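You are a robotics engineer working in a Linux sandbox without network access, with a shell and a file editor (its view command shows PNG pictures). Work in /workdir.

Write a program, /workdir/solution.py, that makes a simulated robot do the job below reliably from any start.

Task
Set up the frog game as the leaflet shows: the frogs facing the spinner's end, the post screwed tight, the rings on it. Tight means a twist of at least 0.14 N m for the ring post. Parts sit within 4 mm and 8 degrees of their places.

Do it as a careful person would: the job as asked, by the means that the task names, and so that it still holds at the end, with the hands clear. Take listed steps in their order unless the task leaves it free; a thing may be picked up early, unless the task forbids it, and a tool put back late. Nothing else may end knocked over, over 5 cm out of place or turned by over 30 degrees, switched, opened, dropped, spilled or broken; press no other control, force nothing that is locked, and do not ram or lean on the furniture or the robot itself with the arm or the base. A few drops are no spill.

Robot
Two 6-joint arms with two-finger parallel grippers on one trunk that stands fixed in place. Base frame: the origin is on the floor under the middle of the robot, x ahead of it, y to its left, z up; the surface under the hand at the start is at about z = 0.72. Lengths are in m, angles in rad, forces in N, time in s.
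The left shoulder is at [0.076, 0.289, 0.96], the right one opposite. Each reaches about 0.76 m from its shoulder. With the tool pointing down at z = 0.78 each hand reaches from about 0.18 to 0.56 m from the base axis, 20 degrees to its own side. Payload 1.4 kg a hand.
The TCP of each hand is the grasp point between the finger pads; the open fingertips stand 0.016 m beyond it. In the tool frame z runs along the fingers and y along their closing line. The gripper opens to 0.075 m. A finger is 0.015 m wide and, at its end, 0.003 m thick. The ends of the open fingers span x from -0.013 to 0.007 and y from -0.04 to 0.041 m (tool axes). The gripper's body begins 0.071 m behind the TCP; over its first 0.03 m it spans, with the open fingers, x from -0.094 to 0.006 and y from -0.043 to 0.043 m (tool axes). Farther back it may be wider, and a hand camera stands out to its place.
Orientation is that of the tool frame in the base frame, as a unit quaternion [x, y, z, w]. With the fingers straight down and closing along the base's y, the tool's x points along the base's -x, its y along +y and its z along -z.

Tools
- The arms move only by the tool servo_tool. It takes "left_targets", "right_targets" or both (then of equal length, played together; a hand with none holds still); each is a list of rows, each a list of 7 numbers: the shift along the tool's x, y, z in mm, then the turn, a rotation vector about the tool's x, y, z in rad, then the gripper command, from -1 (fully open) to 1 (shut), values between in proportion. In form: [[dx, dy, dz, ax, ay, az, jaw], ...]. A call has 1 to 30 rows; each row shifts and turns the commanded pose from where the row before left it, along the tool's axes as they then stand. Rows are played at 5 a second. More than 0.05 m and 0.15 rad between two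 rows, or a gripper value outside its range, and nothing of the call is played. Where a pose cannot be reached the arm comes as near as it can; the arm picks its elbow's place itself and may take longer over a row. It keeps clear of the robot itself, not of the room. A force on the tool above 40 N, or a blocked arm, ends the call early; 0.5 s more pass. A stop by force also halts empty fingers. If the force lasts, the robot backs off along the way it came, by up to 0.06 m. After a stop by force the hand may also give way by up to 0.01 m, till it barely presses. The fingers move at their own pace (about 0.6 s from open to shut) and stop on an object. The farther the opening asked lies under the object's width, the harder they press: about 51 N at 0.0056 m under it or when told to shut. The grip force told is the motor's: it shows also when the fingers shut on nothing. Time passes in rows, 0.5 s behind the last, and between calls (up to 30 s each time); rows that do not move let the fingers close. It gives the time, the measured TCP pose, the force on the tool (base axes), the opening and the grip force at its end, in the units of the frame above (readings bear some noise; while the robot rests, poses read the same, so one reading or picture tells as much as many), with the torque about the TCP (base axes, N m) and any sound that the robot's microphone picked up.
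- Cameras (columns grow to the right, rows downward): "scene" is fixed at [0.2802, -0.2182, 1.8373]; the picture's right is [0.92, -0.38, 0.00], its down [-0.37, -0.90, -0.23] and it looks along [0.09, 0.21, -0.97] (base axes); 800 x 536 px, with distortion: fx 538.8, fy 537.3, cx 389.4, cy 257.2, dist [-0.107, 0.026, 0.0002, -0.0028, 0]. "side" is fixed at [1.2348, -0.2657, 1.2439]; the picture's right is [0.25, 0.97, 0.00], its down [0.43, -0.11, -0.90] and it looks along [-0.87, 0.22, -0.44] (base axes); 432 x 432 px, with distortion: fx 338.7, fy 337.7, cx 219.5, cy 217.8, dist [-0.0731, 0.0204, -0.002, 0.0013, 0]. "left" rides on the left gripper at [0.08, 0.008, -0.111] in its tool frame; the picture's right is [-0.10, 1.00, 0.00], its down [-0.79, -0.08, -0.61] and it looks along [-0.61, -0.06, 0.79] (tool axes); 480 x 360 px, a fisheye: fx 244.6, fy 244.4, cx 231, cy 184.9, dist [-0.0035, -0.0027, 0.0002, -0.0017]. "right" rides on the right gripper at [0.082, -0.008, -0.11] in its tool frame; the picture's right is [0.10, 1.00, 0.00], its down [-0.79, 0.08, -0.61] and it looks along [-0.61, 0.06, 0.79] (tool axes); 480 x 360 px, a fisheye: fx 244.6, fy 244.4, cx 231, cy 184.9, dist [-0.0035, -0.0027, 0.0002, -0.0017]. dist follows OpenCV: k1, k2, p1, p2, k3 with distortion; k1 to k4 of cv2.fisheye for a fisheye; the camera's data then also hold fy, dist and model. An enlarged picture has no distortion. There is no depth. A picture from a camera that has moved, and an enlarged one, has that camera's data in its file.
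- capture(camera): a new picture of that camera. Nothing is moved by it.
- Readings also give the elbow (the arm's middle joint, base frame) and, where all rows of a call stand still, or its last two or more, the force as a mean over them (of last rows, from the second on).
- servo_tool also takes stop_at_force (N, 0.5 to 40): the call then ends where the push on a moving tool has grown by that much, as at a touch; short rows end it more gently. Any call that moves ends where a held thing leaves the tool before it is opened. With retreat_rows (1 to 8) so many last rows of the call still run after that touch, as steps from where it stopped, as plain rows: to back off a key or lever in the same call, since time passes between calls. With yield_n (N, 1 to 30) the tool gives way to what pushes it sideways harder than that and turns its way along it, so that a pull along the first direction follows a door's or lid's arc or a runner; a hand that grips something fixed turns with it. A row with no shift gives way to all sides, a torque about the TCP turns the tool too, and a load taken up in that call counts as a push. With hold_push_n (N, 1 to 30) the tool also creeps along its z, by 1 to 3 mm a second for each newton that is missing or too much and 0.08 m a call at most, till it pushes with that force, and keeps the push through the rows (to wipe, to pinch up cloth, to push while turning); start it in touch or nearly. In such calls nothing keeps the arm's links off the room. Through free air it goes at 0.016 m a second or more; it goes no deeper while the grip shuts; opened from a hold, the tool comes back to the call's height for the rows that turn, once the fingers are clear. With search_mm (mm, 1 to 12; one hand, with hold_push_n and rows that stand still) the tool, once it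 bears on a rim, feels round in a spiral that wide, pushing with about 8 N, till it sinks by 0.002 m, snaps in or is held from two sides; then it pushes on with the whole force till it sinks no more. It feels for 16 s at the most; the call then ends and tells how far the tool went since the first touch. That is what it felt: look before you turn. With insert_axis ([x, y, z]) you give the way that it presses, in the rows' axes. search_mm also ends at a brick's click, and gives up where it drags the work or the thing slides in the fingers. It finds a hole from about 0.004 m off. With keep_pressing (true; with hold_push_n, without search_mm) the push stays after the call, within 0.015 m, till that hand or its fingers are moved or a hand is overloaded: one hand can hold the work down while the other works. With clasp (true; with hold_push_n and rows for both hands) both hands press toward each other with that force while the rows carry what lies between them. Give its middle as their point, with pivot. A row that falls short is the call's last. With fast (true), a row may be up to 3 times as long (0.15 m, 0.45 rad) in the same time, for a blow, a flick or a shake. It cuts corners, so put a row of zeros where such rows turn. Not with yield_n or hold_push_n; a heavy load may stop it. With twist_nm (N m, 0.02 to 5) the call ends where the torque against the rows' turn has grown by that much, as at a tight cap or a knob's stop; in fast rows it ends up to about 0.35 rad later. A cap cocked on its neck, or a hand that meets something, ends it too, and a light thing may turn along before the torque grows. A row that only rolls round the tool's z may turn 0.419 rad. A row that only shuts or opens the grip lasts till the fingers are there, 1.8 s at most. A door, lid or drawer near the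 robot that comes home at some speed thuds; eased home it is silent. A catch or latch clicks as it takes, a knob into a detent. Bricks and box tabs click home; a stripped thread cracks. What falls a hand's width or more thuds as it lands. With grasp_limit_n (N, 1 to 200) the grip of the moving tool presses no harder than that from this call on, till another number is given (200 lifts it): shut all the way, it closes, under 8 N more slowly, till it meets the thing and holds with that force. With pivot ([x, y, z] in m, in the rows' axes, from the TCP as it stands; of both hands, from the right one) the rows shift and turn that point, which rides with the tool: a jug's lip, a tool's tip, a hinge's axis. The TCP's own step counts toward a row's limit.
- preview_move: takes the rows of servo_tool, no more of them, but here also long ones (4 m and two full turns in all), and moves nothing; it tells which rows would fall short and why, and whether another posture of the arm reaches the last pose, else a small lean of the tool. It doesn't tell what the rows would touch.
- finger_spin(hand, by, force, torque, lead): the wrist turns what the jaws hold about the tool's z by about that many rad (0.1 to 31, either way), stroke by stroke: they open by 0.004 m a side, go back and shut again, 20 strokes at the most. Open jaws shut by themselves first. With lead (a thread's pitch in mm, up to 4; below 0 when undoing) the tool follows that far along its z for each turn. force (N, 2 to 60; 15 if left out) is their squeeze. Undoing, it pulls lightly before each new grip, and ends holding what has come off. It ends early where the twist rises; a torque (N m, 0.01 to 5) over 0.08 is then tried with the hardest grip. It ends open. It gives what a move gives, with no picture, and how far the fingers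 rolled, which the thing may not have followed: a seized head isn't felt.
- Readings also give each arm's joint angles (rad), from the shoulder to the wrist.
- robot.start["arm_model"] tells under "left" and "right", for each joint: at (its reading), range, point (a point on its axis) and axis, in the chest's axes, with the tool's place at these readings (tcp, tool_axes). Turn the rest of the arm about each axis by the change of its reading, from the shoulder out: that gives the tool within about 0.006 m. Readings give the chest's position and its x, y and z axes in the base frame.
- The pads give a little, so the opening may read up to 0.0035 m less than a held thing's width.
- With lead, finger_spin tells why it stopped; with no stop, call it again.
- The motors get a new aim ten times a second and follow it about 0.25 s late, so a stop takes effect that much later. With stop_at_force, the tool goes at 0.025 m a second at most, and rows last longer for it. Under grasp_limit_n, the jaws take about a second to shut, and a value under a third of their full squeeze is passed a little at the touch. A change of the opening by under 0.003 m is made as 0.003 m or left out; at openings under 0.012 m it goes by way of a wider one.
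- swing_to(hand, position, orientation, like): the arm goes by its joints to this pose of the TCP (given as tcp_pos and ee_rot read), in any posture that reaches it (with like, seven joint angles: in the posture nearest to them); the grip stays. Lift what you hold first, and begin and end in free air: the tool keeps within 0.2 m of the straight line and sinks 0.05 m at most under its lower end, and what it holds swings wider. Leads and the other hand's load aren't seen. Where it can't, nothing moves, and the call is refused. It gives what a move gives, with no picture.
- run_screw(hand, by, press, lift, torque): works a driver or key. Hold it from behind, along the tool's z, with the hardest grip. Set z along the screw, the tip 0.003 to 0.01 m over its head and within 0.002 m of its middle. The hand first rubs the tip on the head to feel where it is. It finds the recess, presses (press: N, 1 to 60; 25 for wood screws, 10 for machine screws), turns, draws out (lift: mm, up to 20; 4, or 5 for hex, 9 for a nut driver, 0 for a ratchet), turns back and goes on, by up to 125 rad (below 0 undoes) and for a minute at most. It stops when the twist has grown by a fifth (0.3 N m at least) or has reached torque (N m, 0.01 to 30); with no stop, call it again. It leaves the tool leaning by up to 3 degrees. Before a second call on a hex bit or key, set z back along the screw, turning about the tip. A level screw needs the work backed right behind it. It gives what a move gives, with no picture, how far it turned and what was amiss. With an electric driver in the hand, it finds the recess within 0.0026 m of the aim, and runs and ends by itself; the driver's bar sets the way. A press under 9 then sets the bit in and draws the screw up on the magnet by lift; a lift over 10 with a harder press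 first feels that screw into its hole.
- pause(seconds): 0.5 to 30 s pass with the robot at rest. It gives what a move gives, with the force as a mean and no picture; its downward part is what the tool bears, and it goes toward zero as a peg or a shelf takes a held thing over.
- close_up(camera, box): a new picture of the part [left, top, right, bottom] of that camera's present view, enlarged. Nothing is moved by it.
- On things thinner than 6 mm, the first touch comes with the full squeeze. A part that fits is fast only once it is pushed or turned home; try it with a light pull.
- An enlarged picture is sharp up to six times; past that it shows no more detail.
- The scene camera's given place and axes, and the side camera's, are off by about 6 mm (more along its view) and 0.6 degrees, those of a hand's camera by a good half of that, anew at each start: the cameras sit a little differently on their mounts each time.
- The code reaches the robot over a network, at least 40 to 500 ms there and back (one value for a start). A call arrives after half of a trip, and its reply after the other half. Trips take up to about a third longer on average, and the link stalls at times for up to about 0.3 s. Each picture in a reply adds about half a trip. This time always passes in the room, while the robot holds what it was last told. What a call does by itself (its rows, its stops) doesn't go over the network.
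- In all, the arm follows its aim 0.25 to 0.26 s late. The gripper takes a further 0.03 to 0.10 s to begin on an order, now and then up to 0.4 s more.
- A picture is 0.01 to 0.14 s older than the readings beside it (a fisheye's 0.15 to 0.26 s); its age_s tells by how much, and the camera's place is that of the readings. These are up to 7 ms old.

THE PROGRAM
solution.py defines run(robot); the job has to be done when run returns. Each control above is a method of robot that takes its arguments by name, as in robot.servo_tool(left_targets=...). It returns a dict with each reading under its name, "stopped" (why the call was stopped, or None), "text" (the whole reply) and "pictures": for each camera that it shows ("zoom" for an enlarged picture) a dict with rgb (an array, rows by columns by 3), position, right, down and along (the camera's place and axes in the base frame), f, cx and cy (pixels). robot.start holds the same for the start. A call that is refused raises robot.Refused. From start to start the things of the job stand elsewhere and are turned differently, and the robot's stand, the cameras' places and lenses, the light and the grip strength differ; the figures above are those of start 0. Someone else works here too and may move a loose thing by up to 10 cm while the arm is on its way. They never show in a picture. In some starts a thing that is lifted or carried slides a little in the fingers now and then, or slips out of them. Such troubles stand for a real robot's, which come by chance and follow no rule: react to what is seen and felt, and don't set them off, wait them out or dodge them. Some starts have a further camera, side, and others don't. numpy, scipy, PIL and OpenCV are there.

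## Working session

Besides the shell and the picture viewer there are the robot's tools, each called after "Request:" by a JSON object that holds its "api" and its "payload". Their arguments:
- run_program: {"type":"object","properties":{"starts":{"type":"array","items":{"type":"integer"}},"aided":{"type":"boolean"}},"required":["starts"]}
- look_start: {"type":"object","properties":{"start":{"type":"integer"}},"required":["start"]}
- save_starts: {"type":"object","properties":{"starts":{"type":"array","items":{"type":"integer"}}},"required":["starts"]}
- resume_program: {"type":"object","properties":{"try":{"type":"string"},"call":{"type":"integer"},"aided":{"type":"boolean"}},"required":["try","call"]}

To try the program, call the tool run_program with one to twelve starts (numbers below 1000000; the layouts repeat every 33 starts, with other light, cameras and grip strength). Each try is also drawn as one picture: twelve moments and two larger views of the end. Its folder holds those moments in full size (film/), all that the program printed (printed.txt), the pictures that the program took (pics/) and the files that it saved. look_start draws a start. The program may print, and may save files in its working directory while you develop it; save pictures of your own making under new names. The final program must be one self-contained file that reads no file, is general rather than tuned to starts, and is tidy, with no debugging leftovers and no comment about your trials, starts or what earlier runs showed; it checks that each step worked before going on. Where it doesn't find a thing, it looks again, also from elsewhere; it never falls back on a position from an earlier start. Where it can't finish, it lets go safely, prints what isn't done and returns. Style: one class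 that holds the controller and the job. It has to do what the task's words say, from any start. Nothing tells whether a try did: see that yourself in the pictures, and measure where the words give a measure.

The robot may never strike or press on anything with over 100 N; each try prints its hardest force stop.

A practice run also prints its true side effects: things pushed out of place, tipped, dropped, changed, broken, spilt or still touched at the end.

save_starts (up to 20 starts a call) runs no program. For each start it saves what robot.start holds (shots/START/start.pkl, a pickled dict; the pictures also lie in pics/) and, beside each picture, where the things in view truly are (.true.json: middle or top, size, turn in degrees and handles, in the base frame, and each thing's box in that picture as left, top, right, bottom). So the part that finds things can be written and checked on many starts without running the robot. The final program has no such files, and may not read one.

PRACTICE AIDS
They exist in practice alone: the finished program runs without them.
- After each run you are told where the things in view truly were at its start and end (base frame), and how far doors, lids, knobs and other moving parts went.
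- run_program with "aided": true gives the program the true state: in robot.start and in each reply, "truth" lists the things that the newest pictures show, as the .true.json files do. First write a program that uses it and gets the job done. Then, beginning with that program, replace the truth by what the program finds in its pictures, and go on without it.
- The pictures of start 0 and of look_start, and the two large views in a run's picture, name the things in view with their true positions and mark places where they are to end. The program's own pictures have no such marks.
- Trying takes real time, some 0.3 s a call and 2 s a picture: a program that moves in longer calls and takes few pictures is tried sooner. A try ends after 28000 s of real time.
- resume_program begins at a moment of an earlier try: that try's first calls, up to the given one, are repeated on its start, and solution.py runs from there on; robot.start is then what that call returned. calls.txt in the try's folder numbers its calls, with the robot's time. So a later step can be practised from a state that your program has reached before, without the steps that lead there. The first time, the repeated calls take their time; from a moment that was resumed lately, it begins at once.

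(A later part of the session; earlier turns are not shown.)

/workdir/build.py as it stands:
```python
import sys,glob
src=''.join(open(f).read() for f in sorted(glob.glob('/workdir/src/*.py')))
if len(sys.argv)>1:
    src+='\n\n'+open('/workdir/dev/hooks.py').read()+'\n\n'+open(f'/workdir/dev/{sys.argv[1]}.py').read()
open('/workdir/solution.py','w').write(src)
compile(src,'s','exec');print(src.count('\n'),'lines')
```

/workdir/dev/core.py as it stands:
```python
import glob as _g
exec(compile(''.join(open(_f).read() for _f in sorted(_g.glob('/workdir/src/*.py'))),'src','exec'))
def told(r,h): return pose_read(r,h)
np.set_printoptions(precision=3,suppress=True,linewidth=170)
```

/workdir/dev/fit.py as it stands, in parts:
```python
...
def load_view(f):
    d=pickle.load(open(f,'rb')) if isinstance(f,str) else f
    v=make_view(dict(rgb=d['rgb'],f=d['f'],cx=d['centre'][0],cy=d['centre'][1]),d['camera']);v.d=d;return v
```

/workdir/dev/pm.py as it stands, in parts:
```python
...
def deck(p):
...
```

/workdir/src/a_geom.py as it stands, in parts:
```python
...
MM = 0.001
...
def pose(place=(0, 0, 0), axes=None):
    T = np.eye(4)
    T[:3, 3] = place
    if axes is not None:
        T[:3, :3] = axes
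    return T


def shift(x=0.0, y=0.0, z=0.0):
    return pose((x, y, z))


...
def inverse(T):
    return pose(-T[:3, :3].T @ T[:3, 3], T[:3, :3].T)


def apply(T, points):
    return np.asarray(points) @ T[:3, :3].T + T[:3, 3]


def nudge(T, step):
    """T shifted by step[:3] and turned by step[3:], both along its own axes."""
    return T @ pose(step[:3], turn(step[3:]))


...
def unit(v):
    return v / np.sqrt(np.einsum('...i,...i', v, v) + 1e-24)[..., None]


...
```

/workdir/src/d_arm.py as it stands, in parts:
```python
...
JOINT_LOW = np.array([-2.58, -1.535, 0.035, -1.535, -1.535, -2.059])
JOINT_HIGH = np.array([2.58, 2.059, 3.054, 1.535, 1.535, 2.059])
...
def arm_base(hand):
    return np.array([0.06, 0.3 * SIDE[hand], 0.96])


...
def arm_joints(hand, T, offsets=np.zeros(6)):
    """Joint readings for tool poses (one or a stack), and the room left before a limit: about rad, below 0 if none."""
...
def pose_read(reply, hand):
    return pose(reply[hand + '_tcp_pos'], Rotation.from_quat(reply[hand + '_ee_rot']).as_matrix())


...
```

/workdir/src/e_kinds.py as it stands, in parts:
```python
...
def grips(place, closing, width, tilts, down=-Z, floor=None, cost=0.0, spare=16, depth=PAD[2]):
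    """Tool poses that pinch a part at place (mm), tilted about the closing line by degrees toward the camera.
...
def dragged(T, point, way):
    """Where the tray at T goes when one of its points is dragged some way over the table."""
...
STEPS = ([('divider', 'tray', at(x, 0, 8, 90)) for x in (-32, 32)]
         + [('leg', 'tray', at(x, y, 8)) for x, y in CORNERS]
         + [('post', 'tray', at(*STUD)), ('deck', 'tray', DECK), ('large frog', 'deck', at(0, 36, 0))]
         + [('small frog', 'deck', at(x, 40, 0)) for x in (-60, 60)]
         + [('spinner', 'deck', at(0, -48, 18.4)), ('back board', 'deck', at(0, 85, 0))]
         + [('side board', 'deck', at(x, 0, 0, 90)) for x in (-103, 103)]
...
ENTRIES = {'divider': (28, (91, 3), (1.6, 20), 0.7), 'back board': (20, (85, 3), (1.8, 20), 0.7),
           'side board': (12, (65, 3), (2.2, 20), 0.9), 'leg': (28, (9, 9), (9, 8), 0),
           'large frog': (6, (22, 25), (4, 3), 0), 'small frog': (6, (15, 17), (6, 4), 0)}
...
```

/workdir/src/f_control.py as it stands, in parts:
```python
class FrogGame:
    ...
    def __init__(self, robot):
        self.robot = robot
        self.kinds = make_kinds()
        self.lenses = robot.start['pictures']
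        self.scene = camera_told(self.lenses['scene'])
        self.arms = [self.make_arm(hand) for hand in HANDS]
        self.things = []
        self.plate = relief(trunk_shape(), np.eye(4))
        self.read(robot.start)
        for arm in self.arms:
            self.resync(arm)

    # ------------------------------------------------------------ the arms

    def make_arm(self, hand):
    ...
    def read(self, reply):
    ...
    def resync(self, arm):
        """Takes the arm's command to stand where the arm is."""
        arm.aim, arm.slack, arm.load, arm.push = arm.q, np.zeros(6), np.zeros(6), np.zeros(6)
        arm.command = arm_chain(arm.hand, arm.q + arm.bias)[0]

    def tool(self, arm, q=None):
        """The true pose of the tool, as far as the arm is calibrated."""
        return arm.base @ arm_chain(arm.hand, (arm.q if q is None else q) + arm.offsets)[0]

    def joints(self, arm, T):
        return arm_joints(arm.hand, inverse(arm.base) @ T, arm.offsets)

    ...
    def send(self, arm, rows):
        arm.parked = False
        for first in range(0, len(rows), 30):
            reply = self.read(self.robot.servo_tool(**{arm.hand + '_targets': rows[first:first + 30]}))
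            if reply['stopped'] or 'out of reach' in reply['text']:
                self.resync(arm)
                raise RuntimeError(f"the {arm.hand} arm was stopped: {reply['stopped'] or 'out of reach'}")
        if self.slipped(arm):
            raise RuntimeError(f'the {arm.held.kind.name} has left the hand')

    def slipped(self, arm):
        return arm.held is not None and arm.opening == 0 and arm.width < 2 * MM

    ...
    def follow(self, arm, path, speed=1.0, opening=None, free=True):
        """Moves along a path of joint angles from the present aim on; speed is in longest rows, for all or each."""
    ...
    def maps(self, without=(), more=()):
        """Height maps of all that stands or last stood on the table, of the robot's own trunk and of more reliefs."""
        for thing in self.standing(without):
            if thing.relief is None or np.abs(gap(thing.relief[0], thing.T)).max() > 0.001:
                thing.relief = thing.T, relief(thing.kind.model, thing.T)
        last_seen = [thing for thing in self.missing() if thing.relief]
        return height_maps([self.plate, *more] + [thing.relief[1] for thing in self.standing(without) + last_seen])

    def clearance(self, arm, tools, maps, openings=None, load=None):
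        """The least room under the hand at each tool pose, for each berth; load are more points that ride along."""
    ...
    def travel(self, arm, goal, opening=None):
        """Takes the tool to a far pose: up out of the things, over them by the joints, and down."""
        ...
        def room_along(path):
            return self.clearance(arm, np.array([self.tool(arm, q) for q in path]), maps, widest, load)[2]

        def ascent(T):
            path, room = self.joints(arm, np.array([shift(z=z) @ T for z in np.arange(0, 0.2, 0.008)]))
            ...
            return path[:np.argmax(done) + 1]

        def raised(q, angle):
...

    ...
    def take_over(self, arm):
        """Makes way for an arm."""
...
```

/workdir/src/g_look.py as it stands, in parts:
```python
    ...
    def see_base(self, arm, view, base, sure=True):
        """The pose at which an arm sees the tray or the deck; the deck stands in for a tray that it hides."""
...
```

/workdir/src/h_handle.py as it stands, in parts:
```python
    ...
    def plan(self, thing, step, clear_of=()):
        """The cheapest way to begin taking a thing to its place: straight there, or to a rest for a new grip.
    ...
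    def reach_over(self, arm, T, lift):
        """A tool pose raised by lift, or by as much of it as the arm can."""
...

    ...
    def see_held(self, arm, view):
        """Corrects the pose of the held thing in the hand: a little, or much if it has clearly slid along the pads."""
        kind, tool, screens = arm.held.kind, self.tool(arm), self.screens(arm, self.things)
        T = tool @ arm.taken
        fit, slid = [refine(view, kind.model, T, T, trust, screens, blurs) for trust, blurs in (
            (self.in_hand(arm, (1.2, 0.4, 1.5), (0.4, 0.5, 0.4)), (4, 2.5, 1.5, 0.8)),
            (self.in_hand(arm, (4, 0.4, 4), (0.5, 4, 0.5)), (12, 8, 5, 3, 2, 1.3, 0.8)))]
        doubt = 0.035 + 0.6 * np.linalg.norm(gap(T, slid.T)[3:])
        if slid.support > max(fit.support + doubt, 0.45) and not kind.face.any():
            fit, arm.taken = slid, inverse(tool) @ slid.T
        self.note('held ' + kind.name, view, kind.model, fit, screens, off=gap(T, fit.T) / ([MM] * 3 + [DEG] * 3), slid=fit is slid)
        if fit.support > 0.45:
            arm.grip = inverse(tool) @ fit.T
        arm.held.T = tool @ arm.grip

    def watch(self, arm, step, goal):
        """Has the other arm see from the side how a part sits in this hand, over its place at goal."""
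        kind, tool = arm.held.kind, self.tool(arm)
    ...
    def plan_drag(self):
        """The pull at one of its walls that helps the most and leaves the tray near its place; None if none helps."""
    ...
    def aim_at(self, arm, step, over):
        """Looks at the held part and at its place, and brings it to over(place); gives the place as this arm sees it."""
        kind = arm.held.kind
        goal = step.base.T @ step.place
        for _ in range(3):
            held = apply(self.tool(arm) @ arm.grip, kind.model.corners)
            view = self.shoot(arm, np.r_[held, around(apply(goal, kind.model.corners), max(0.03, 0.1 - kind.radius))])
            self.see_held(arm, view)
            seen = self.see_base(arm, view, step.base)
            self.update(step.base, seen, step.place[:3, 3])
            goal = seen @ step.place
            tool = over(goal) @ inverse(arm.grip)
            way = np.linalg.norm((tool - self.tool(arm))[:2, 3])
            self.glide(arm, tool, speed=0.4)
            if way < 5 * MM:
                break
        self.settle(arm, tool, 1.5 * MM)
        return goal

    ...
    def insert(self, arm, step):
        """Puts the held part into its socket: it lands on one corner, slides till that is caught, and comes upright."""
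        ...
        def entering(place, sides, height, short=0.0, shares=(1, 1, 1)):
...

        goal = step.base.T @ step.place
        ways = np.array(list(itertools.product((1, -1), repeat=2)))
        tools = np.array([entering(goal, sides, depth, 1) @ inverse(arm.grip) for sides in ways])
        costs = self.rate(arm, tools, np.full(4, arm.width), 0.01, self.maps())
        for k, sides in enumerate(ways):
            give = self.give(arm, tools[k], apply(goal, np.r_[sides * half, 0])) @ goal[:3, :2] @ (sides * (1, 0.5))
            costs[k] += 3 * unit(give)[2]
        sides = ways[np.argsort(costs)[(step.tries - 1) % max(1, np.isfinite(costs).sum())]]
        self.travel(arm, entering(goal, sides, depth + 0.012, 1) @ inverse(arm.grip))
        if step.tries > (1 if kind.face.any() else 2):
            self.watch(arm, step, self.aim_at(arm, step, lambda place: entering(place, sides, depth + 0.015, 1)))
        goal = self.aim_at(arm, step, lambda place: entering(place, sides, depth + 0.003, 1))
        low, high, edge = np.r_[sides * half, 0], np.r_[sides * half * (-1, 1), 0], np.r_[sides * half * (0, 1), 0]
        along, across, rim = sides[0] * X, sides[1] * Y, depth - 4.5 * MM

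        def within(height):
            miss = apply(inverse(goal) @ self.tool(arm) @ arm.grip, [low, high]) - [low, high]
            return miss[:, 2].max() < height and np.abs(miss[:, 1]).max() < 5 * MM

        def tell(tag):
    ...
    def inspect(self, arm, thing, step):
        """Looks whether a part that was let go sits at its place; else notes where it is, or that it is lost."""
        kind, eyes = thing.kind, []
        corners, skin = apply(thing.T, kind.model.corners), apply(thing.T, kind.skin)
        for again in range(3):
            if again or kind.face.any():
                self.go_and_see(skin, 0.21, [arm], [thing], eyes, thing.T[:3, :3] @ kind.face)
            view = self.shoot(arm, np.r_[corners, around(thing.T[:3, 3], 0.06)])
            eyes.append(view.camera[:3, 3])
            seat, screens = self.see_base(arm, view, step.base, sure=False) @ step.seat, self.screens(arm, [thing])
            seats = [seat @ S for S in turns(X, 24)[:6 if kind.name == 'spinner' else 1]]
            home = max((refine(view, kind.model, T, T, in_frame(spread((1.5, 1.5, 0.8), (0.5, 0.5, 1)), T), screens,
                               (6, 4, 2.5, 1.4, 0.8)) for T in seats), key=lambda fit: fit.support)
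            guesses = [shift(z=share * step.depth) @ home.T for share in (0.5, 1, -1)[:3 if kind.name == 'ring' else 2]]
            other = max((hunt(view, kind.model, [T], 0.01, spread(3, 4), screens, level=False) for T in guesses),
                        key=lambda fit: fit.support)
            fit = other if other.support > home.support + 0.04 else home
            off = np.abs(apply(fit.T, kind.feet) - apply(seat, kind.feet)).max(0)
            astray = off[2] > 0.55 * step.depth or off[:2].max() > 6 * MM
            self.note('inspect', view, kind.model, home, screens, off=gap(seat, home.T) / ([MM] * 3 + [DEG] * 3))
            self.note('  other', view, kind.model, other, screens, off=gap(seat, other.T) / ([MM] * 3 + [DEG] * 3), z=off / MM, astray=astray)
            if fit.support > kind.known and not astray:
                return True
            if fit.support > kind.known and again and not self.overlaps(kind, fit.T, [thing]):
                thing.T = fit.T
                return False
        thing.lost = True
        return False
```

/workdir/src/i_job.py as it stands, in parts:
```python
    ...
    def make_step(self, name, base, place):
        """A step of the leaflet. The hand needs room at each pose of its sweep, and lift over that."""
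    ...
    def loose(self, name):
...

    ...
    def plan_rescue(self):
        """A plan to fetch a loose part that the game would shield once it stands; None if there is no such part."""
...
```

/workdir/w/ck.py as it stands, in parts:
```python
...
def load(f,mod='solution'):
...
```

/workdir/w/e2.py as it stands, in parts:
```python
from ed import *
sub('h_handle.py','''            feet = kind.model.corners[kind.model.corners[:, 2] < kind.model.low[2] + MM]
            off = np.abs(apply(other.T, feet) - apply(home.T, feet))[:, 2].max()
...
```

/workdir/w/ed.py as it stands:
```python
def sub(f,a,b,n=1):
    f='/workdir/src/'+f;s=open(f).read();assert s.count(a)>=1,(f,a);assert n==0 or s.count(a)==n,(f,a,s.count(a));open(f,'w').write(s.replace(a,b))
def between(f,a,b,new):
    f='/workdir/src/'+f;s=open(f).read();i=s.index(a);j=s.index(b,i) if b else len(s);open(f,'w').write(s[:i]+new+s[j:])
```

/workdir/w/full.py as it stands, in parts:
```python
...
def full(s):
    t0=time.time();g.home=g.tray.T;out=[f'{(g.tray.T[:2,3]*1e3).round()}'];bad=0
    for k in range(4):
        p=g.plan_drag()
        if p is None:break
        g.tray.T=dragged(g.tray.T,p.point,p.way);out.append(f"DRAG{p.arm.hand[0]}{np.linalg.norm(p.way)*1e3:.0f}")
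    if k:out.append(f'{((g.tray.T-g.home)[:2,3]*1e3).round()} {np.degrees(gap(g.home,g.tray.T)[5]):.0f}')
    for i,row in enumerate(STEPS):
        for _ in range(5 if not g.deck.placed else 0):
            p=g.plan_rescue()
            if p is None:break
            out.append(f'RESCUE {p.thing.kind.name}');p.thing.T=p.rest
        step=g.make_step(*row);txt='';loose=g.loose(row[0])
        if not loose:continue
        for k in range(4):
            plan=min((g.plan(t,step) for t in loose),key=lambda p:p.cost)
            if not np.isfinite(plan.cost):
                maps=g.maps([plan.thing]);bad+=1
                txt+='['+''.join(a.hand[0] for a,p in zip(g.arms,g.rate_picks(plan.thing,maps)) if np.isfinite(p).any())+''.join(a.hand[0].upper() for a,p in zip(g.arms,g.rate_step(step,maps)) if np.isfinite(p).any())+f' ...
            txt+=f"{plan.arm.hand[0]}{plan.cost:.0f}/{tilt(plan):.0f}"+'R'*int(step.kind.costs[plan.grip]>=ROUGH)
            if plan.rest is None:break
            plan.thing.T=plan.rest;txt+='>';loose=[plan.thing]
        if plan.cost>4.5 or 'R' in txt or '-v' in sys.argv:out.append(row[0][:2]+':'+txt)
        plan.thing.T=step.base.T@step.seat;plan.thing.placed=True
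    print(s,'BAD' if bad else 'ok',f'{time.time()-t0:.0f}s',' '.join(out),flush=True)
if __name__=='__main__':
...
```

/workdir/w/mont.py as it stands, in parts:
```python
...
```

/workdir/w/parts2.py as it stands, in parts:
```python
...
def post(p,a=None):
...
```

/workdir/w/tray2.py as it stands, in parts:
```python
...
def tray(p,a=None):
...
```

```bash
cd /workdir && awk '/checkpoint 0 /,/checkpoint 1 /' runs/040*/trace.txt | cut -c1-150; cat > w/t40.py <<'E'
import sys;sys.path[:0]=['w','dev']
from fit import *
from ck import load
S,g=load(glob.glob('runs/040*/ck_0178*')[0])
L={e['n']:e for e in pickle.load(open(glob.glob('runs/040*/log.pkl')[0],'rb'))}
arm=g.arms[1];C=L[193]['arms']['right']['command']
rows=L[193]['kw']['right_targets'];print(len(rows))
C=pose_read(L[192]['reply'],'right');maps=g.maps()
for i,r in enumerate(rows):
    C=nudge(C,np.r_[np.array(r[:3])*MM,r[3:6]]);q,room=arm_joints('right',C)
    cam=apply(C,[0.088,-0.008,-0.117])
    print(i+1,C[:3,3].round(3),C[:3,2].round(2),q.round(2),round(room,2),'cam',cam.round(3),(g.clearance(arm,C[None],maps,0.06)[:,0]*1e3).round())
print(L[193]['reply']['text'][:600])
E
python3 w/t40.py; grep -h -o "the arm would[^;]*" -r runs/*/log.pkl -a | sort | uniq -c; grep -l preview dev/*.py
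```

```text
== checkpoint 0 call 33 cpu 59
[33 110s] plan divider hand=right cost=1.78 rest=False tilt=26.0 rough=False
[35 118s] locate divider sup=0.90 n=234 sh=0.92 off=[-3.61 -2.87 -1.56  0.8   0.87 -0.56]
[37 122s] edge-on sup=0.76 n=232 sh=1.00 off=[ 1.78  1.66  1.09 -1.49 -0.08  0.3 ]
[38 124s] at grip miss=[ 0.71 -0.09 -0.05 -0.1  -0.06  0.04]
[39 126s] shut width=5.0 force=53.2 miss=[-1.25  0.33  0.49  0.13 -0.18 -0.34]
[42 130s] held divider sup=0.37 n=121 sh=0.59 off=[-0.81  0.61  1.86  0.37  0.97  0.24] slid=False
[42 130s] locate tray sup=0.88 n=494 sh=0.54 off=[ 1.29  1.12 -0.52 -0.03 -0.39 -0.51]
[47 137s] over     low=[-4.07 -4.92 32.47] high=[-3.97 -7.46 37.67] rot=[20.6  -1.48  1.09] sides=[-1 -1]
[48 138s] landed   low=[-4.16 -5.55 27.12] high=[-4.02 -8.46 33.61] rot=[20.61 -1.85  1.27] sides=[-1 -1]
[49 140s] corner   low=[15.41 -0.66 21.49] high=[15.51 -6.73 20.7 ] rot=[20.01  0.58  1.85] sides=[-1 -1]
[50 142s] level    low=[13.39  1.67 24.32] high=[13.58 -5.28 19.8 ] rot=[19.52  1.78  1.92] sides=[-1 -1]
[51 144s] edge     low=[ 7.43  4.85 22.43] high=[ 7.47  1.42 19.96] rot=[18.67  0.94  0.94] sides=[-1 -1]
[52 145s] upright  low=[ 5.85  4.72 23.69] high=[ 5.86  2.84 22.59] rot=[-1.52  0.34  0.6 ] sides=[-1 -1]
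[53 147s] home     low=[ 4.66  2.7  20.4 ] high=[ 4.67  1.28 20.72] rot=[-1.06 -0.1   0.45] sides=[-1 -1]
[54 153s] jiggled  low=[ 0.94  0.82 18.92] high=[ 0.95 -0.24 20.85] rot=[-0.31 -0.61  0.33] sides=[-1 -1]
[58 159s] held divider sup=0.38 n=141 sh=0.65 off=[-1.46 -0.68  1.77 -0.12  1.62 -0.56] slid=False
[58 159s] locate tray sup=0.88 n=504 sh=0.55 off=[ 0.91 -0.13 -1.77 -0.2  -0.46  0.06]
[60 160s] held divider sup=0.38 n=123 sh=0.59 off=[-1.18  0.23  1.88  0.28  1.28 -0.02] slid=False
[60 160s] locate tray sup=0.88 n=536 sh=0.58 off=[-1.17 -0.73 -0.51 -0.19 -0.37  0.24]
[63 167s] locate tray sup=0.77 n=273 sh=0.32 off=[-0.83 -1.79 -0.3  -0.33 -0.02  0.36]
[63 167s] watch sup=0.85 n=141 sh=0.52 off=[-5.22 -0.15 -7.76  0.19  9.73 -0.11]
[65 172s] held divider sup=0.70 n=114 sh=0.74 off=[-0.43  0.03  0.89 -0.27  0.39 -0.05] slid=False
[65 172s] locate tray sup=0.86 n=483 sh=0.52 off=[-0.55  0.6   0.54 -0.02 -0.28 -0.01]
[67 177s] over     low=[-3.23 -2.67 32.05] high=[-3.14 -4.75 37.23] rot=[20.08  1.5  -0.93] sides=[ 1 -1]
[68 178s] landed   low=[-1.85 -2.94 26.3 ] high=[-1.79 -5.39 30.5 ] rot=[20.27  1.17 -1.  ] sides=[ 1 -1]
[69 181s] corner   low=[ 1.29  0.78 25.2 ] high=[ 1.35 -1.39 29.09] rot=[19.8   1.09 -0.89] sides=[ 1 -1]
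[70 182s] level    low=[ 0.54 -0.2  25.42] high=[ 0.56 -2.24 26.26] rot=[20.13  0.15 -0.68] sides=[ 1 -1]
[71 184s] edge     low=[-0.23  0.01 25.18] high=[-0.22 -1.64 25.74] rot=[20.47  0.08 -0.55] sides=[ 1 -1]
[72 186s] upright  low=[-2.56  2.57 11.99] high=[-2.54  2.29 14.85] rot=[-0.25  0.9  -0.09] sides=[ 1 -1]
[73 187s] home     low=[ 0.13  2.56 -0.77] high=[0.13 1.77 0.11] rot=[-0.26  0.28 -0.25] sides=[ 1 -1]
[77 194s] locate tray sup=0.90 n=324 sh=0.36 off=[ 0.44 -0.68 -0.69  0.03 -0.15  0.31]
[77 194s] inspect sup=0.88 n=183 sh=0.72 off=[ 0.28  0.05 -0.08 -0.17 -0.21 -0.18]
[77 194s]   other sup=0.84 n=186 sh=0.73 off=[-11.94  -1.16   1.92   0.09  -0.78  -0.56] z=[0.29 0.33 0.42] astray=False
== checkpoint 1 call 77 cpu 72
30
1 [ 0.28 -0.18  0.81] [ 0.31  0.18 -0.94] [ 0.28 -0.1   2.83  0.06  0.08 -1.87] 0.19 cam [ 0.23 -0.11  0.93] [38. 36. 33.]
2 [ 0.25 -0.19  0.84] [ 0.31  0.18 -0.94] [ 0.28 -0.41  2.83  0.37  0.08 -1.87] 0.19 cam [ 0.2  -0.12  0.96] [71. 48. 29.]
3 [ 0.24 -0.18  0.84] [ 0.28  0.2  -0.94] [ 0.27 -0.39  2.82  0.39  0.12 -1.72] 0.24 cam [ 0.19 -0.12  0.96] [47. 47. -5.]
4 [ 0.24 -0.18  0.84] [ 0.26  0.21 -0.94] [ 0.26 -0.38  2.81  0.4   0.14 -1.61] 0.24 cam [ 0.18 -0.13  0.96] [ 23.   0. -11.]
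5 [ 0.23 -0.18  0.84] [ 0.25  0.22 -0.94] [ 0.25 -0.38  2.81  0.41  0.15 -1.55] 0.25 cam [ 0.17 -0.13  0.96] [ -0.  -6. -17.]
6 [ 0.23 -0.18  0.84] [ 0.25  0.23 -0.94] [ 0.25 -0.38  2.8   0.41  0.17 -1.49] 0.25 cam [ 0.16 -0.13  0.96] [ -6. -12. -17.]
7 [ 0.23 -0.18  0.84] [ 0.24  0.24 -0.94] [ 0.24 -0.37  2.8   0.42  0.18 -1.43] 0.26 cam [ 0.16 -0.14  0.96] [ -6. -12. -23.]
8 [ 0.23 -0.18  0.84] [ 0.23  0.25 -0.94] [ 0.24 -0.37  2.79  0.42  0.19 -1.37] 0.26 cam [ 0.15 -0.14  0.96] [-12. -18. -23.]
9 [ 0.22 -0.18  0.84] [ 0.22  0.26 -0.94] [ 0.23 -0.36  2.79  0.43  0.21 -1.31] 0.26 cam [ 0.15 -0.14  0.96] [-12. -18. -29.]
10 [ 0.22 -0.18  0.84] [ 0.22  0.27 -0.94] [ 0.22 -0.36  2.79  0.44  0.22 -1.25] 0.27 cam [ 0.14 -0.15  0.96] [-12. -18. -29.]
11 [ 0.22 -0.18  0.84] [ 0.21  0.28 -0.94] [ 0.22 -0.36  2.78  0.44  0.23 -1.2 ] 0.27 cam [ 0.14 -0.15  0.96] [-18. -24. -35.]
12 [ 0.22 -0.18  0.84] [ 0.2   0.29 -0.94] [ 0.21 -0.35  2.78  0.45  0.24 -1.14] 0.28 cam [ 0.13 -0.16  0.95] [-18. -24. -35.]
13 [ 0.21 -0.19  0.84] [ 0.19  0.3  -0.93] [ 0.21 -0.35  2.77  0.45  0.26 -1.08] 0.28 cam [ 0.13 -0.16  0.95] [-18. -29. -35.]
14 [ 0.21 -0.19  0.84] [ 0.19  0.31 -0.93] [ 0.2  -0.34  2.77  0.46  0.27 -1.02] 0.28 cam [ 0.12 -0.17  0.95] [-19. -30. -41.]
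15 [ 0.21 -0.19  0.84] [ 0.18  0.32 -0.93] [ 0.2  -0.34  2.77  0.46  0.28 -0.96] 0.29 cam [ 0.12 -0.17  0.95] [-24. -30. -41.]
16 [ 0.21 -0.19  0.84] [ 0.17  0.33 -0.93] [ 0.19 -0.34  2.76  0.47  0.3  -0.9 ] 0.29 cam [ 0.11 -0.18  0.95] [-24. -30. -41.]
17 [ 0.21 -0.19  0.84] [ 0.17  0.34 -0.93] [ 0.19 -0.33  2.76  0.48  0.31 -0.84] 0.3 cam [ 0.11 -0.18  0.95] [-25. -30. -45.]
18 [ 0.2  -0.19  0.84] [ 0.16  0.35 -0.92] [ 0.18 -0.33  2.75  0.48  0.32 -0.78] 0.3 cam [ 0.11 -0.19  0.95] [-25. -30. -46.]
19 [ 0.2  -0.19  0.84] [ 0.15  0.36 -0.92] [ 0.17 -0.32  2.75  0.49  0.34 -0.72] 0.3 cam [ 0.1  -0.2   0.95] [-20. -31. -46.]
20 [ 0.2  -0.19  0.84] [ 0.15  0.37 -0.92] [ 0.17 -0.32  2.75  0.49  0.35 -0.66] 0.31 cam [ 0.1  -0.2   0.95] [-20. -31. -46.]
21 [ 0.2  -0.19  0.84] [ 0.14  0.38 -0.91] [ 0.16 -0.32  2.74  0.5   0.36 -0.6 ] 0.31 cam [ 0.1  -0.21  0.95] [-21. -31. -67.]
22 [ 0.2  -0.2   0.84] [ 0.13  0.39 -0.91] [ 0.16 -0.31  2.74  0.51  0.38 -0.54] 0.32 cam [ 0.1  -0.22  0.95] [-16. -69. -86.]
23 [ 0.2  -0.2   0.84] [ 0.13  0.4  -0.91] [ 0.15 -0.31  2.73  0.51  0.39 -0.48] 0.32 cam [ 0.1  -0.23  0.94] [ -79.  -88. -105.]
24 [ 0.2  -0.2   0.84] [ 0.12  0.41 -0.9 ] [ 0.15 -0.3   2.73  0.52  0.4  -0.42] 0.32 cam [ 0.1  -0.23  0.94] [ -99. -107. -107.]
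25 [ 0.2  -0.2   0.84] [ 0.12  0.42 -0.9 ] [ 0.14 -0.3   2.73  0.52  0.41 -0.36] 0.33 cam [ 0.1  -0.24  0.94] [-108. -108. -108.]
26 [ 0.2  -0.2   0.84] [ 0.11  0.43 -0.89] [ 0.14 -0.3   2.72  0.53  0.43 -0.3 ] 0.33 cam [ 0.1  -0.24  0.94] [-110. -110. -110.]
27 [ 0.2  -0.2   0.84] [ 0.11  0.44 -0.89] [ 0.13 -0.29  2.72  0.54  0.44 -0.24] 0.34 cam [ 0.1  -0.25  0.94] [-112. -112. -112.]
28 [ 0.2  -0.2   0.84] [ 0.1   0.45 -0.88] [ 0.12 -0.29  2.71  0.54  0.45 -0.18] 0.34 cam [ 0.1  -0.26  0.94] [-114. -114. -114.]
29 [ 0.2  -0.2   0.84] [ 0.1   0.47 -0.88] [ 0.12 -0.28  2.71  0.55  0.47 -0.12] 0.34 cam [ 0.1  -0.27  0.93] [-116. -116. -116.]
30 [ 0.2  -0.2   0.84] [ 0.09  0.48 -0.88] [ 0.11 -0.28  2.71  0.55  0.48 -0.06] 0.35 cam [ 0.1  -0.27  0.93] [-119. -119. -119.]
clock: 420.6
left_tcp_pos: [0.1486, 0.5051, 1.0176]
left_ee_rot: [-0.529, 0.841, 0.08, 0.083]
left_contact_force: [0.1, 0.4, -1.2]
left_moment: [0.0, 0.0, 0.03]
left_gripper_width: 0.028
left_grip_force: 0.1
left_joint angles: [-1.127, -0.215, 0.0, 1.852, 1.278, 1.616, -0.009]
left_elbow: [0.044, 0.267, 1.218]
right_tcp_pos: [0.1965, -0.1969, 0.8424]
right_ee_rot: [0.116, 0.969, 0.216, 0.037]
right_contact_force: [-1.6, 0.8, -0.2]
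right_moment: [-0.01, 0.01, -0.02]
right_gripper_width: 0.0603
right_grip_force: 0.1
right_joint angles: [0.152, -0.309, 0.0, 2.733, 0.517, 1.173, 0.429]
right_elbow
     14 the arm would meet the robot's body
dev/p6.py
```

```bash
cd /workdir && grep -h -E "held (divider|side|back)" runs/03[5-9]*/trace.txt runs/040*/trace.txt | awk '{print $4,$(NF>0?5:5),$6}' | sed 's/board //' | awk '{print $1,$2}' | tr '\n' ' '; echo; grep -h -E "held (leg|large|small|spinner|post|ring|deck)" runs/03[7-9]*/trace.txt runs/040*/trace.txt | sed 's/ frog//' | awk '{print $4,$5}' | sort | awk '{a[$1]=a[$1]" "substr($2,5)}END{for(k in a)print k,a[k]}'
python3 - <<'E'
import sys;sys.path.insert(0,'w')
from ed import *
between('f_control.py','        def raised(q, angle):','    def park','''        def detours(q):
            steps = [angle * np.array(way) for angle in (0.06, 0.14, 0.28, 0.5)
                     for way in ((0, -1, 0, 1, 0, 0), (0, 0, -1.2, 1.2, 0, 0))]
            return [q] + [np.clip(q + step, np.minimum(JOINT_LOW + 0.1, q) + (0, 0, 0.3 * (q[2] > 0.45), 0, 0, 0),
                                  np.maximum(JOINT_HIGH - 0.1, q)) for step in steps]

        up, down = ascent(self.tool(arm, arm.aim)), ascent(goal)[::-1]
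        count = int(np.abs(down[0] - up[-1]).max() / 0.04) + 2
        wanted = np.minimum(0.012 + 0.012 * np.minimum(np.arange(count), np.arange(count)[::-1]), 0.03)
        starts, ends, best = detours(up[-1]), detours(down[0]), None
        for a, b in sorted(itertools.product(range(len(starts)), repeat=2), key=sum):
            over = np.linspace(starts[a], ends[b], count)
            spare = (room_along(over) - wanted).min()
            if best is None or spare > best[0]:
                best = spare, over
            if spare >= 0:
                break
        over = best[1]
        if best[0] < 0: self.note('tight way', spare=best[0] / MM)
        path = np.concatenate([up, np.linspace(up[-1], over[0], 4), over, np.linspace(over[-1], down[0], 4), down])
        self.follow(arm, path, np.interp(room_along(path), (0.005, 0.03), (0.4, 1.0)), opening)

''')
E
sed -n '/def travel/,/def park/p' src/f_control.py
```

```text
back sup=0.73 back sup=0.78 back sup=0.78 side sup=0.69 side sup=0.97 divider sup=0.86 divider sup=0.91 back sup=0.83 back sup=0.80 back sup=0.83 back sup=0.85 side sup=0.60 side sup=0.79 divider sup=0.62 divider sup=0.63 divider sup=0.63 divider sup=0.37 divider sup=0.38 divider sup=0.38 divider sup=0.70 divider sup=0.58 
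small  0.71 0.72 0.72 0.76 0.76 0.77 0.78 0.79 0.82 0.86 0.86 0.90
leg  0.81 0.84 0.85 0.85 0.86 0.86 0.86 0.87 0.87 0.87 0.88 0.89 0.89 0.89 0.91 0.96 0.96 0.97 0.98 0.99 0.99 1.00 1.00
spinner  0.66 0.77 0.86 0.90 0.90
ring  0.83 0.84 0.85 0.86 0.86 0.87 0.88 0.88 0.89 0.90 0.93
large  0.61 0.69 0.72 0.73 0.74 0.82 0.86
deck  0.82 0.82 0.88 0.88
post  0.78 0.78 0.79 0.81 0.91 0.91 0.92
    def travel(self, arm, goal, opening=None):
        """Takes the tool to a far pose: up out of the things, over them by the joints, and down."""
        maps = self.maps()
        load = apply(arm.grip, arm.held.kind.skin) if arm.held else None
        widest = max(arm.opening, opening or 0)

        def room_along(path):
            return self.clearance(arm, np.array([self.tool(arm, q) for q in path]), maps, widest, load)[2]

        def ascent(T):
            path, room = self.joints(arm, np.array([shift(z=z) @ T for z in np.arange(0, 0.2, 0.008)]))
            done = (room_along(path) > 0.015) | (np.r_[room[1:], -1] < min(room[0], 0.03))
            return path[:np.argmax(done) + 1]

        def detours(q):
            steps = [angle * np.array(way) for angle in (0.06, 0.14, 0.28, 0.5)
                     for way in ((0, -1, 0, 1, 0, 0), (0, 0, -1.2, 1.2, 0, 0))]
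            return [q] + [np.clip(q + step, np.minimum(JOINT_LOW + 0.1, q) + (0, 0, 0.3 * (q[2] > 0.45), 0, 0, 0),
                                  np.maximum(JOINT_HIGH - 0.1, q)) for step in steps]

        up, down = ascent(self.tool(arm, arm.aim)), ascent(goal)[::-1]
        count = int(np.abs(down[0] - up[-1]).max() / 0.04) + 2
        wanted = np.minimum(0.012 + 0.012 * np.minimum(np.arange(count), np.arange(count)[::-1]), 0.03)
        starts, ends, best = detours(up[-1]), detours(down[0]), None
        for a, b in sorted(itertools.product(range(len(starts)), repeat=2), key=sum):
            over = np.linspace(starts[a], ends[b], count)
            spare = (room_along(over) - wanted).min()
            if best is None or spare > best[0]:
                best = spare, over
            if spare >= 0:
                break
        over = best[1]
        if best[0] < 0: self.note('tight way', spare=best[0] / MM)
        path = np.concatenate([up, np.linspace(up[-1], over[0], 4), over, np.linspace(over[-1], down[0], 4), down])
        self.follow(arm, path, np.interp(room_along(path), (0.005, 0.03), (0.4, 1.0)), opening)

    def park(self, arm):
```

```bash
cd /workdir && python3 - <<'E'
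import pickle,glob,numpy as np
np.set_printoptions(precision=2,suppress=True,linewidth=170)
for f in sorted(glob.glob('/workdir/runs/0[34]*/log.pkl')):
  for e in pickle.load(open(f,'rb')):
    r=e['reply']
    if e['call']=='servo_tool' and 'reach' in r['text'] and 'body' not in r['text']:
        h='right' if 'right_targets' in e['kw'] else 'left';print(f[14:18],e['n'],np.array(r[h+'_tcp_pos']),np.array(r[h+'_joint angles']),[l[50:300] for l in r['text'].split('\n') if 'reach' in l],e['arms'][h]['bias'])
import sys;sys.path.insert(0,'w')
from ed import *
between('f_control.py','        def detours(q):','        up, down = ascent','''        def detours(q):
            low, high = np.minimum(JOINT_LOW + (0, 0.1, 0.45, 0, 0, 0), q), np.maximum(JOINT_HIGH - 0.1, q)
            return [q] + [np.clip(q + angle * np.array(way), low, high) for angle in (0.06, 0.14, 0.28, 0.5)
                          for way in ((0, -1, 0, 1, 0, 0), (0, 0, -1.2, 1.2, 0, 0))]

''')
sub('f_control.py','''                self.resync(arm)
                raise RuntimeError(f"the {arm.hand} arm was stopped''','''                self.resync(arm)
                if "robot's body" in reply['text']:
                    self.back_off(arm)
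                raise RuntimeError(f"the {arm.hand} arm was stopped''')
sub('f_control.py','''    def slipped(self''','''    def back_off(self, arm):
        """Takes a hand one long step away from its shoulder."""
        tool = self.tool(arm)
        q = self.joints(arm, pose(0.03 * unit((tool[:3, 3] - arm_base(arm.hand)) * (1, 1, 0))) @ tool)[0]
        self.read(self.robot.servo_tool(**{arm.hand + '_targets': self.rows(arm, [q], [np.zeros(6)], [arm.opening])}))
        self.resync(arm)

    def slipped(self''')
sub('h_handle.py','''"""Corrects the pose of the held thing in the hand: a little, or much if it has clearly slid along the pads."""''',
'''"""Corrects the pose of the held thing in the hand, by much only if it has clearly slid; gives how well it fits."""''')
sub('h_handle.py','''        arm.held.T = tool @ arm.grip

''','''        arm.held.T = tool @ arm.grip
        return fit.support

''')
between('h_handle.py','''        if step.tries > (1 if kind.face.any() else 2):''','''        goal = self.aim_at(arm, step, lambda place: entering(place, sides, depth + 0.003''','')
sub('h_handle.py','''        for _ in range(3):
            held = apply(''','''        for again in range(3):
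            held = apply(''')
sub('h_handle.py','''            self.see_held(arm, view)
            seen = self.see_base(arm, view, step.base)
''','''            doubt = self.see_held(arm, view) < 0.56 or step.tries > (1 if kind.face.any() else 2)
            seen = self.see_base(arm, view, step.base)
''')
sub('h_handle.py','''            goal = seen @ step.place
            tool =''','''            goal = seen @ step.place
            if doubt and not again and kind.name in ENTRIES:
                self.watch(arm, step, goal)
            tool =''')
sub('h_handle.py','''self.travel(arm, entering(goal, sides, depth + 0.012, 1) @ inverse(arm.grip))''','''self.travel(arm, entering(goal, sides, depth + 0.015, 1) @ inverse(arm.grip))''')
E
python3 build.py p3
cat > w/ways.py <<'E'
"""offline: all travels of a job, worst hard clearance"""
from stress import *
worst=[]
def follow(arm,path,speed=1,opening=None,free=True):
    path=np.array([arm.aim,*path]);load=apply(arm.grip,arm.held.kind.skin) if arm.held else None
    tools=np.array([g.tool(arm,q) for q in path]);far=np.minimum(np.linalg.norm((tools-tools[0])[:,:2,3],axis=1),np.linalg.norm((tools-tools[-1])[:,:2,3],axis=1))
    c=g.clearance(arm,tools,g.maps(),min(arm.opening,0.06),load)[0];c=np.where(far>0.004,c,1)
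    if c.min()<0.002:worst.append(f'{TAG[0]} {arm.hand[0]} {c.min()*1e3:.0f} at {tools[np.argmin(c),:3,3].round(2)}')
    arm.aim=arm.q=path[-1];arm.parked=False
g.follow=follow;TAG=['']
def pick(p):
    a=p.arm;k=p.thing.kind;g.take_over(a);TAG[0]='to '+k.name;T=p.thing.T@k.grips[p.grip]
    a.opening=k.openings[p.grip];g.travel(a,g.reach_over(a,T,0.04));a.held=p.thing;a.grip=inverse(k.grips[p.grip]);a.opening=k.widths[p.grip];TAG[0]='with '+k.name
    if p.rest is None:a.grip=a.grip@inverse(p.turn)
def put(p,T,lift):
    a=p.arm;g.travel(a,shift(z=lift)@T@inverse(a.grip));a.held=None;p.thing.T=T;a.aim=a.q=g.joints(a,g.reach_over(a,T@inverse(a.grip),max(0.04,lift)))[0]
def full(s):
    t0=time.time();g.home=g.tray.T;worst.clear()
    for k in range(4):
        p=g.plan_drag()
        if p is None:break
        g.tray.T=dragged(g.tray.T,p.point,p.way)
    for i,row in enumerate(STEPS):
        for _ in range(5 if not g.deck.placed else 0):
            p=g.plan_rescue()
            if p is None:break
            pick(p);put(p,p.rest,0.02)
        step=g.make_step(*row);loose=g.loose(row[0])
        if not loose:continue
        for k in range(4):
            p=min((g.plan(t,step) for t in loose),key=lambda p:p.cost)
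            if not np.isfinite(p.cost):worst.append('NO PLAN '+row[0]);break
            pick(p)
            if p.rest is None:put(p,step.base.T@step.place,step.lift);break
            put(p,p.rest,0.02);loose=[p.thing]
        p.thing.T=step.base.T@step.seat;p.thing.placed=True
    print(s,f'{time.time()-t0:.0f}s',worst,flush=True)
for s in eval(sys.argv[2]):
    (world if sys.argv[1]=='real' else random_world)(s);full(s)
E
(OMP_NUM_THREADS=1 python3 w/ways.py real "[3,0,1,2,4,5]" & OMP_NUM_THREADS=1 python3 w/ways.py real "[6,7,8,9,10,11]" ; wait)
```

```text
039_ 516 [ 0.61 -0.22  0.94] [-0.1   1.22  0.    0.35  1.29  0.37 -1.18] ["arm can: row 14 (row 14: the arm can't take that pose from this posture; short by 0.019 m and 0.052 rad)"] [ 0.   -0.01  0.    0.   -0.   -0.01]
2329 lines
3 48s []
6 54s []
0 45s []
7 66s ['with post l -55 at [0.41 0.27 0.82]']
1 35s []
8 49s []
2 47s []
9 55s []
4 57s []
10 43s []
5 55s []
11 44s []
```

```bash
cd /workdir && sed -e 's/^    if c.min()<0.002:worst.append(\(.*\))$/    if c.min()<0.002:\n        print(TAG,[(t.kind.name,t.T[:3,3].round(2)) for t in g.things if t.T[1,3]>0.1]);[print(q.round(2),T[:3,3].round(3),T[:3,2].round(2),round(x*1e3)) for q,T,x in list(zip(path,tools,c))[::3]];sys.exit()/' w/ways.py > w/ways2.py && OMP_NUM_THREADS=1 python3 w/ways2.py real "[7]"
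```

```text
['with post'] [('tray', array([0.49, 0.15, 0.72])), ('deck', array([0.54, 0.48, 0.75])), ('divider', array([0.5 , 0.19, 0.73])), ('divider', array([0.48, 0.12, 0.73])), ('leg rack', array([0.38, 0.44, 0.72])), ('leg', array([0.43, 0.27, 0.73])), ('leg', array([0.59, 0.24, 0.73]))]
[-0.94  0.69  1.99 -0.37 -0.08 -0.07] [ 0.344 -0.109  0.776] [ 0.37 -0.64 -0.68] 1000
[-0.94  0.52  1.99 -0.2  -0.08 -0.07] [ 0.34  -0.104  0.831] [ 0.37 -0.64 -0.68] 93
[-0.94  0.19  1.99  0.13 -0.08 -0.07] [ 0.317 -0.072  0.933] [ 0.37 -0.64 -0.68] 196
[-0.91  0.23  1.97  0.19 -0.   -0.19] [ 0.34  -0.049  0.919] [ 0.42 -0.55 -0.72] 178
[-0.88  0.26  1.95  0.24  0.07 -0.3 ] [ 0.36  -0.023  0.907] [ 0.46 -0.44 -0.77] 122
[-0.85  0.29  1.93  0.29  0.15 -0.42] [0.379 0.003 0.897] [ 0.5  -0.34 -0.8 ] 100
[-0.81  0.33  1.91  0.34  0.22 -0.54] [0.395 0.031 0.889] [ 0.52 -0.23 -0.83] 121
[-0.78  0.36  1.89  0.39  0.3  -0.66] [0.409 0.058 0.884] [ 0.53 -0.11 -0.84] 62
[-0.75  0.4   1.87  0.44  0.37 -0.77] [0.421 0.086 0.881] [ 0.53  0.   -0.85] 69
[-0.72  0.43  1.85  0.5   0.45 -0.89] [0.431 0.112 0.88 ] [ 0.53  0.12 -0.84] 86
[-0.69  0.46  1.83  0.55  0.52 -1.01] [0.44  0.138 0.88 ] [ 0.51  0.23 -0.83] 53
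[-0.65  0.5   1.81  0.6   0.6  -1.12] [0.448 0.162 0.882] [ 0.49  0.33 -0.8 ] 62
[-0.62  0.53  1.8   0.65  0.67 -1.24] [0.455 0.185 0.884] [ 0.47  0.43 -0.77] 54
[-0.59  0.57  1.78  0.7   0.75 -1.36] [0.461 0.206 0.888] [ 0.44  0.53 -0.73] 58
[-0.56  0.6   1.76  0.75  0.82 -1.47] [0.467 0.225 0.891] [ 0.4   0.61 -0.68] 73
[-0.54  0.62  1.74  0.79  0.87 -1.55] [0.471 0.237 0.894] [ 0.38  0.66 -0.64] 74
[-0.54  0.62  2.34  0.19  0.87 -1.55] [0.374 0.295 0.796] [ 0.38  0.66 -0.64] 1000
```

```bash
cd /workdir && python3 - <<'E'
import sys;sys.path.insert(0,'w')
from ed import *
between('f_control.py','        def detours(q):','    def park','''        def detours(q):
            """Free ways to stay at q, or to lift or unfold the arm from there."""
            low, high = np.minimum(JOINT_LOW + (0, 0.1, 0.45, 0, 0, 0), q), np.maximum(JOINT_HIGH - 0.1, q)
            ways = [np.linspace(q, np.clip(q + count * np.array(step), low, high), count + 1) for count in (2, 4, 8, 14)
                    for step in ((0, -0.035, 0, 0.035, 0, 0), (0, 0, -0.04, 0.04, 0, 0))]
            return [q[None]] + [way for way in ways for room in [room_along(way)] if room.min() >= min(room[0], 0.012)]

        up, down = ascent(self.tool(arm, arm.aim)), ascent(goal)[::-1]
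        count = int(np.abs(down[0] - up[-1]).max() / 0.04) + 4
        wanted = np.minimum(0.012 + 0.012 * np.minimum(np.arange(count), np.arange(count)[::-1]), 0.03)
        best, path = -np.inf, None
        for start, end in sorted(itertools.product(detours(up[-1]), detours(down[0])), key=lambda ends: sum(map(len, ends))):
            over = np.linspace(start[-1], end[-1], count)
            spare = (room_along(over) - wanted).min()
            if spare > best:
                best, path = spare, np.concatenate([up, start, over, end[::-1], down])
            if spare >= 0:
                break
        if best < 0: self.note('tight way', spare=best / MM)
        self.follow(arm, path, np.interp(room_along(path), (0.005, 0.03), (0.4, 1.0)), opening)

''')
E
python3 build.py p3; (OMP_NUM_THREADS=1 python3 w/ways.py real "[7,3,5]" & OMP_NUM_THREADS=1 python3 w/ways.py rand "[1,2,3]" ; wait)
cat > w/t40b.py <<'E'
import sys;sys.path[:0]=['w','dev']
from fit import *
from ck import load
S,g=load(glob.glob('runs/040*/ck_0178*')[0])
L={e['n']:e for e in pickle.load(open(glob.glob('runs/040*/log.pkl')[0],'rb'))}
arm=g.arms[1];g.read(L[192]['reply']);g.resync(arm);g.arms[0].parked=True;arm.parked=False
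v=load_view(glob.glob('runs/040*/v0188.pkl')[0]);post=g.loose('post')[0]
step=g.make_step(*STEPS[6]);p=g.plan(post,step);post.T=p.rest;print(p.rest[:3,3]);p=g.plan(post,step)
def follow(arm,path,*a,**k):
    tools=np.array([g.tool(arm,q) for q in path]);c=g.clearance(arm,tools,g.maps(),0.06)[0]
    [print(q.round(2),T[:3,3].round(3),T[:3,2].round(2),round(x*1e3)) for q,T,x in list(zip(path,tools,c))[::8]]
g.follow=follow;g.note=lambda *a,**k:print(a,k)
g.travel(arm,g.reach_over(arm,post.T@post.kind.grips[p.grip],0.03),0.06)
E
python3 w/t40b.py
```

```text
2329 lines
7 72s []
1 78s []
3 62s []
2 61s []
5 68s []
3 71s []
[ 0.29 -0.15  0.73]
[ 0.28  0.09  2.83 -0.12  0.09 -1.86] [ 0.29 -0.18  0.77] [ 0.27  0.13 -0.96] 29
[ 0.28  0.09  2.55  0.16  0.09 -1.86] [ 0.35 -0.16  0.81] [ 0.27  0.13 -0.96] 69
[ 0.26  0.1   2.49  0.22  0.14 -1.63] [ 0.34 -0.16  0.82] [ 0.23  0.17 -0.96] 70
[ 0.23  0.13  2.47  0.25  0.21 -1.32] [ 0.33 -0.16  0.82] [ 0.19  0.22 -0.96] 53
[ 0.21  0.15  2.45  0.28  0.27 -1.01] [ 0.32 -0.17  0.82] [ 0.15  0.28 -0.95] 55
[ 0.18  0.17  2.43  0.31  0.34 -0.69] [ 0.31 -0.17  0.81] [ 0.12  0.33 -0.94] 55
[ 0.15  0.19  2.41  0.34  0.41 -0.38] [ 0.31 -0.18  0.81] [ 0.09  0.39 -0.92] 54
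[ 0.12  0.21  2.38  0.37  0.48 -0.07] [ 0.3  -0.19  0.81] [ 0.06  0.44 -0.89] 59
[0.09 0.23 2.36 0.4  0.55 0.24] [ 0.31 -0.2   0.81] [ 0.04  0.5  -0.87] 62
[0.07 0.26 2.34 0.43 0.62 0.55] [ 0.31 -0.2   0.81] [ 0.02  0.56 -0.83] 60
[0.04 0.28 2.32 0.46 0.69 0.87] [ 0.32 -0.21  0.81] [ 0.01  0.61 -0.79] 61
[0.01 0.3  2.3  0.49 0.76 1.18] [ 0.34 -0.21  0.81] [-0.    0.66 -0.75] 64
[-0.02  0.32  2.28  0.52  0.83  1.49] [ 0.35 -0.21  0.81] [-0.    0.71 -0.7 ] 72
[-0.03  0.33  2.38  0.42  0.86  1.65] [ 0.34 -0.21  0.79] [ 0.    0.74 -0.68] 54
```

Request:
{"api": "run_program", "payload": {"starts": [3]}}

```text
start 3: the program ran to its end; ended at 1044 s after 492 calls; force stops 0; side effects: none; picture: runs/041_start3/film.png
truly, at the start (base frame, m): green game deck middle [0.452, 0.384, 0.76], turned -99.0 degrees; blue lane divider middle [0.487, -0.08, 0.748], turned 4.0 degrees; red side board middle [0.492, -0.155, 0.763], turned 4.0 degrees; blue lane divider middle [0.489, -0.117, 0.748], turned 4.0 degrees; red side board middle [0.495, -0.193, 0.763], turned 4.0 degrees; yellow back board middle [0.498, -0.231, 0.783], turned 4.0 degrees; game leg middle [0.266, 0.443, 0.77], turned -98.0 degrees; game leg middle [0.259, 0.392, 0.77], turned -98.0 degrees; game leg middle [0.252, 0.34, 0.77], turned -98.0 degrees; game leg middle [0.244, 0.289, 0.77], turned -98.0 degrees; large brass frog middle [0.477, -0.378, 0.749], turned -111.0 degrees; small brass frog middle [0.216, -0.114, 0.742], turned 173.0 degrees; small brass frog middle [0.306, -0.124, 0.742], turned 2.0 degrees; paddle spinner middle [0.373, -0.371, 0.73], turned -75.0 degrees; brass throwing ring middle [0.207, 0.018, 0.724], turned -178.0 degrees; brass throwing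 ring middle [0.43, -0.289, 0.724], turned 41.0 degrees
truly, at the end (base frame, m): green game deck middle [0.404, 0.099, 0.823], turned -90.0 degrees; blue lane divider middle [0.404, 0.067, 0.752], turned 0.0 degrees; red side board middle [0.493, -0.156, 0.763], turned 4.0 degrees; blue lane divider middle [0.404, 0.132, 0.752], turned 0.0 degrees; red side board middle [0.495, -0.194, 0.763], turned 4.0 degrees; yellow back board middle [0.498, -0.232, 0.783], turned 4.0 degrees; game leg middle [0.487, -0.003, 0.775], turned 180.0 degrees; game leg middle [0.321, -0.003, 0.775], turned -90.0 degrees; game leg middle [0.322, 0.203, 0.775], turned 180.0 degrees; game leg middle [0.488, 0.203, 0.775], turned 0.0 degrees; large brass frog middle [0.268, -0.292, 0.739], turned -29.0 degrees; small brass frog middle [0.216, -0.114, 0.742], turned 173.0 degrees; small brass frog middle [0.306, -0.124, 0.742], turned 2.0 degrees; paddle spinner middle [0.373, -0.371, 0.73], turned -75.0 degrees; brass throwing ring middle [0.207, 0.018, 0.724], turned -178.0 degrees; brass throwing ring middle [0.43, -0.289, 0.724], turned 41.0 degrees
FAILED no large frog was found
```

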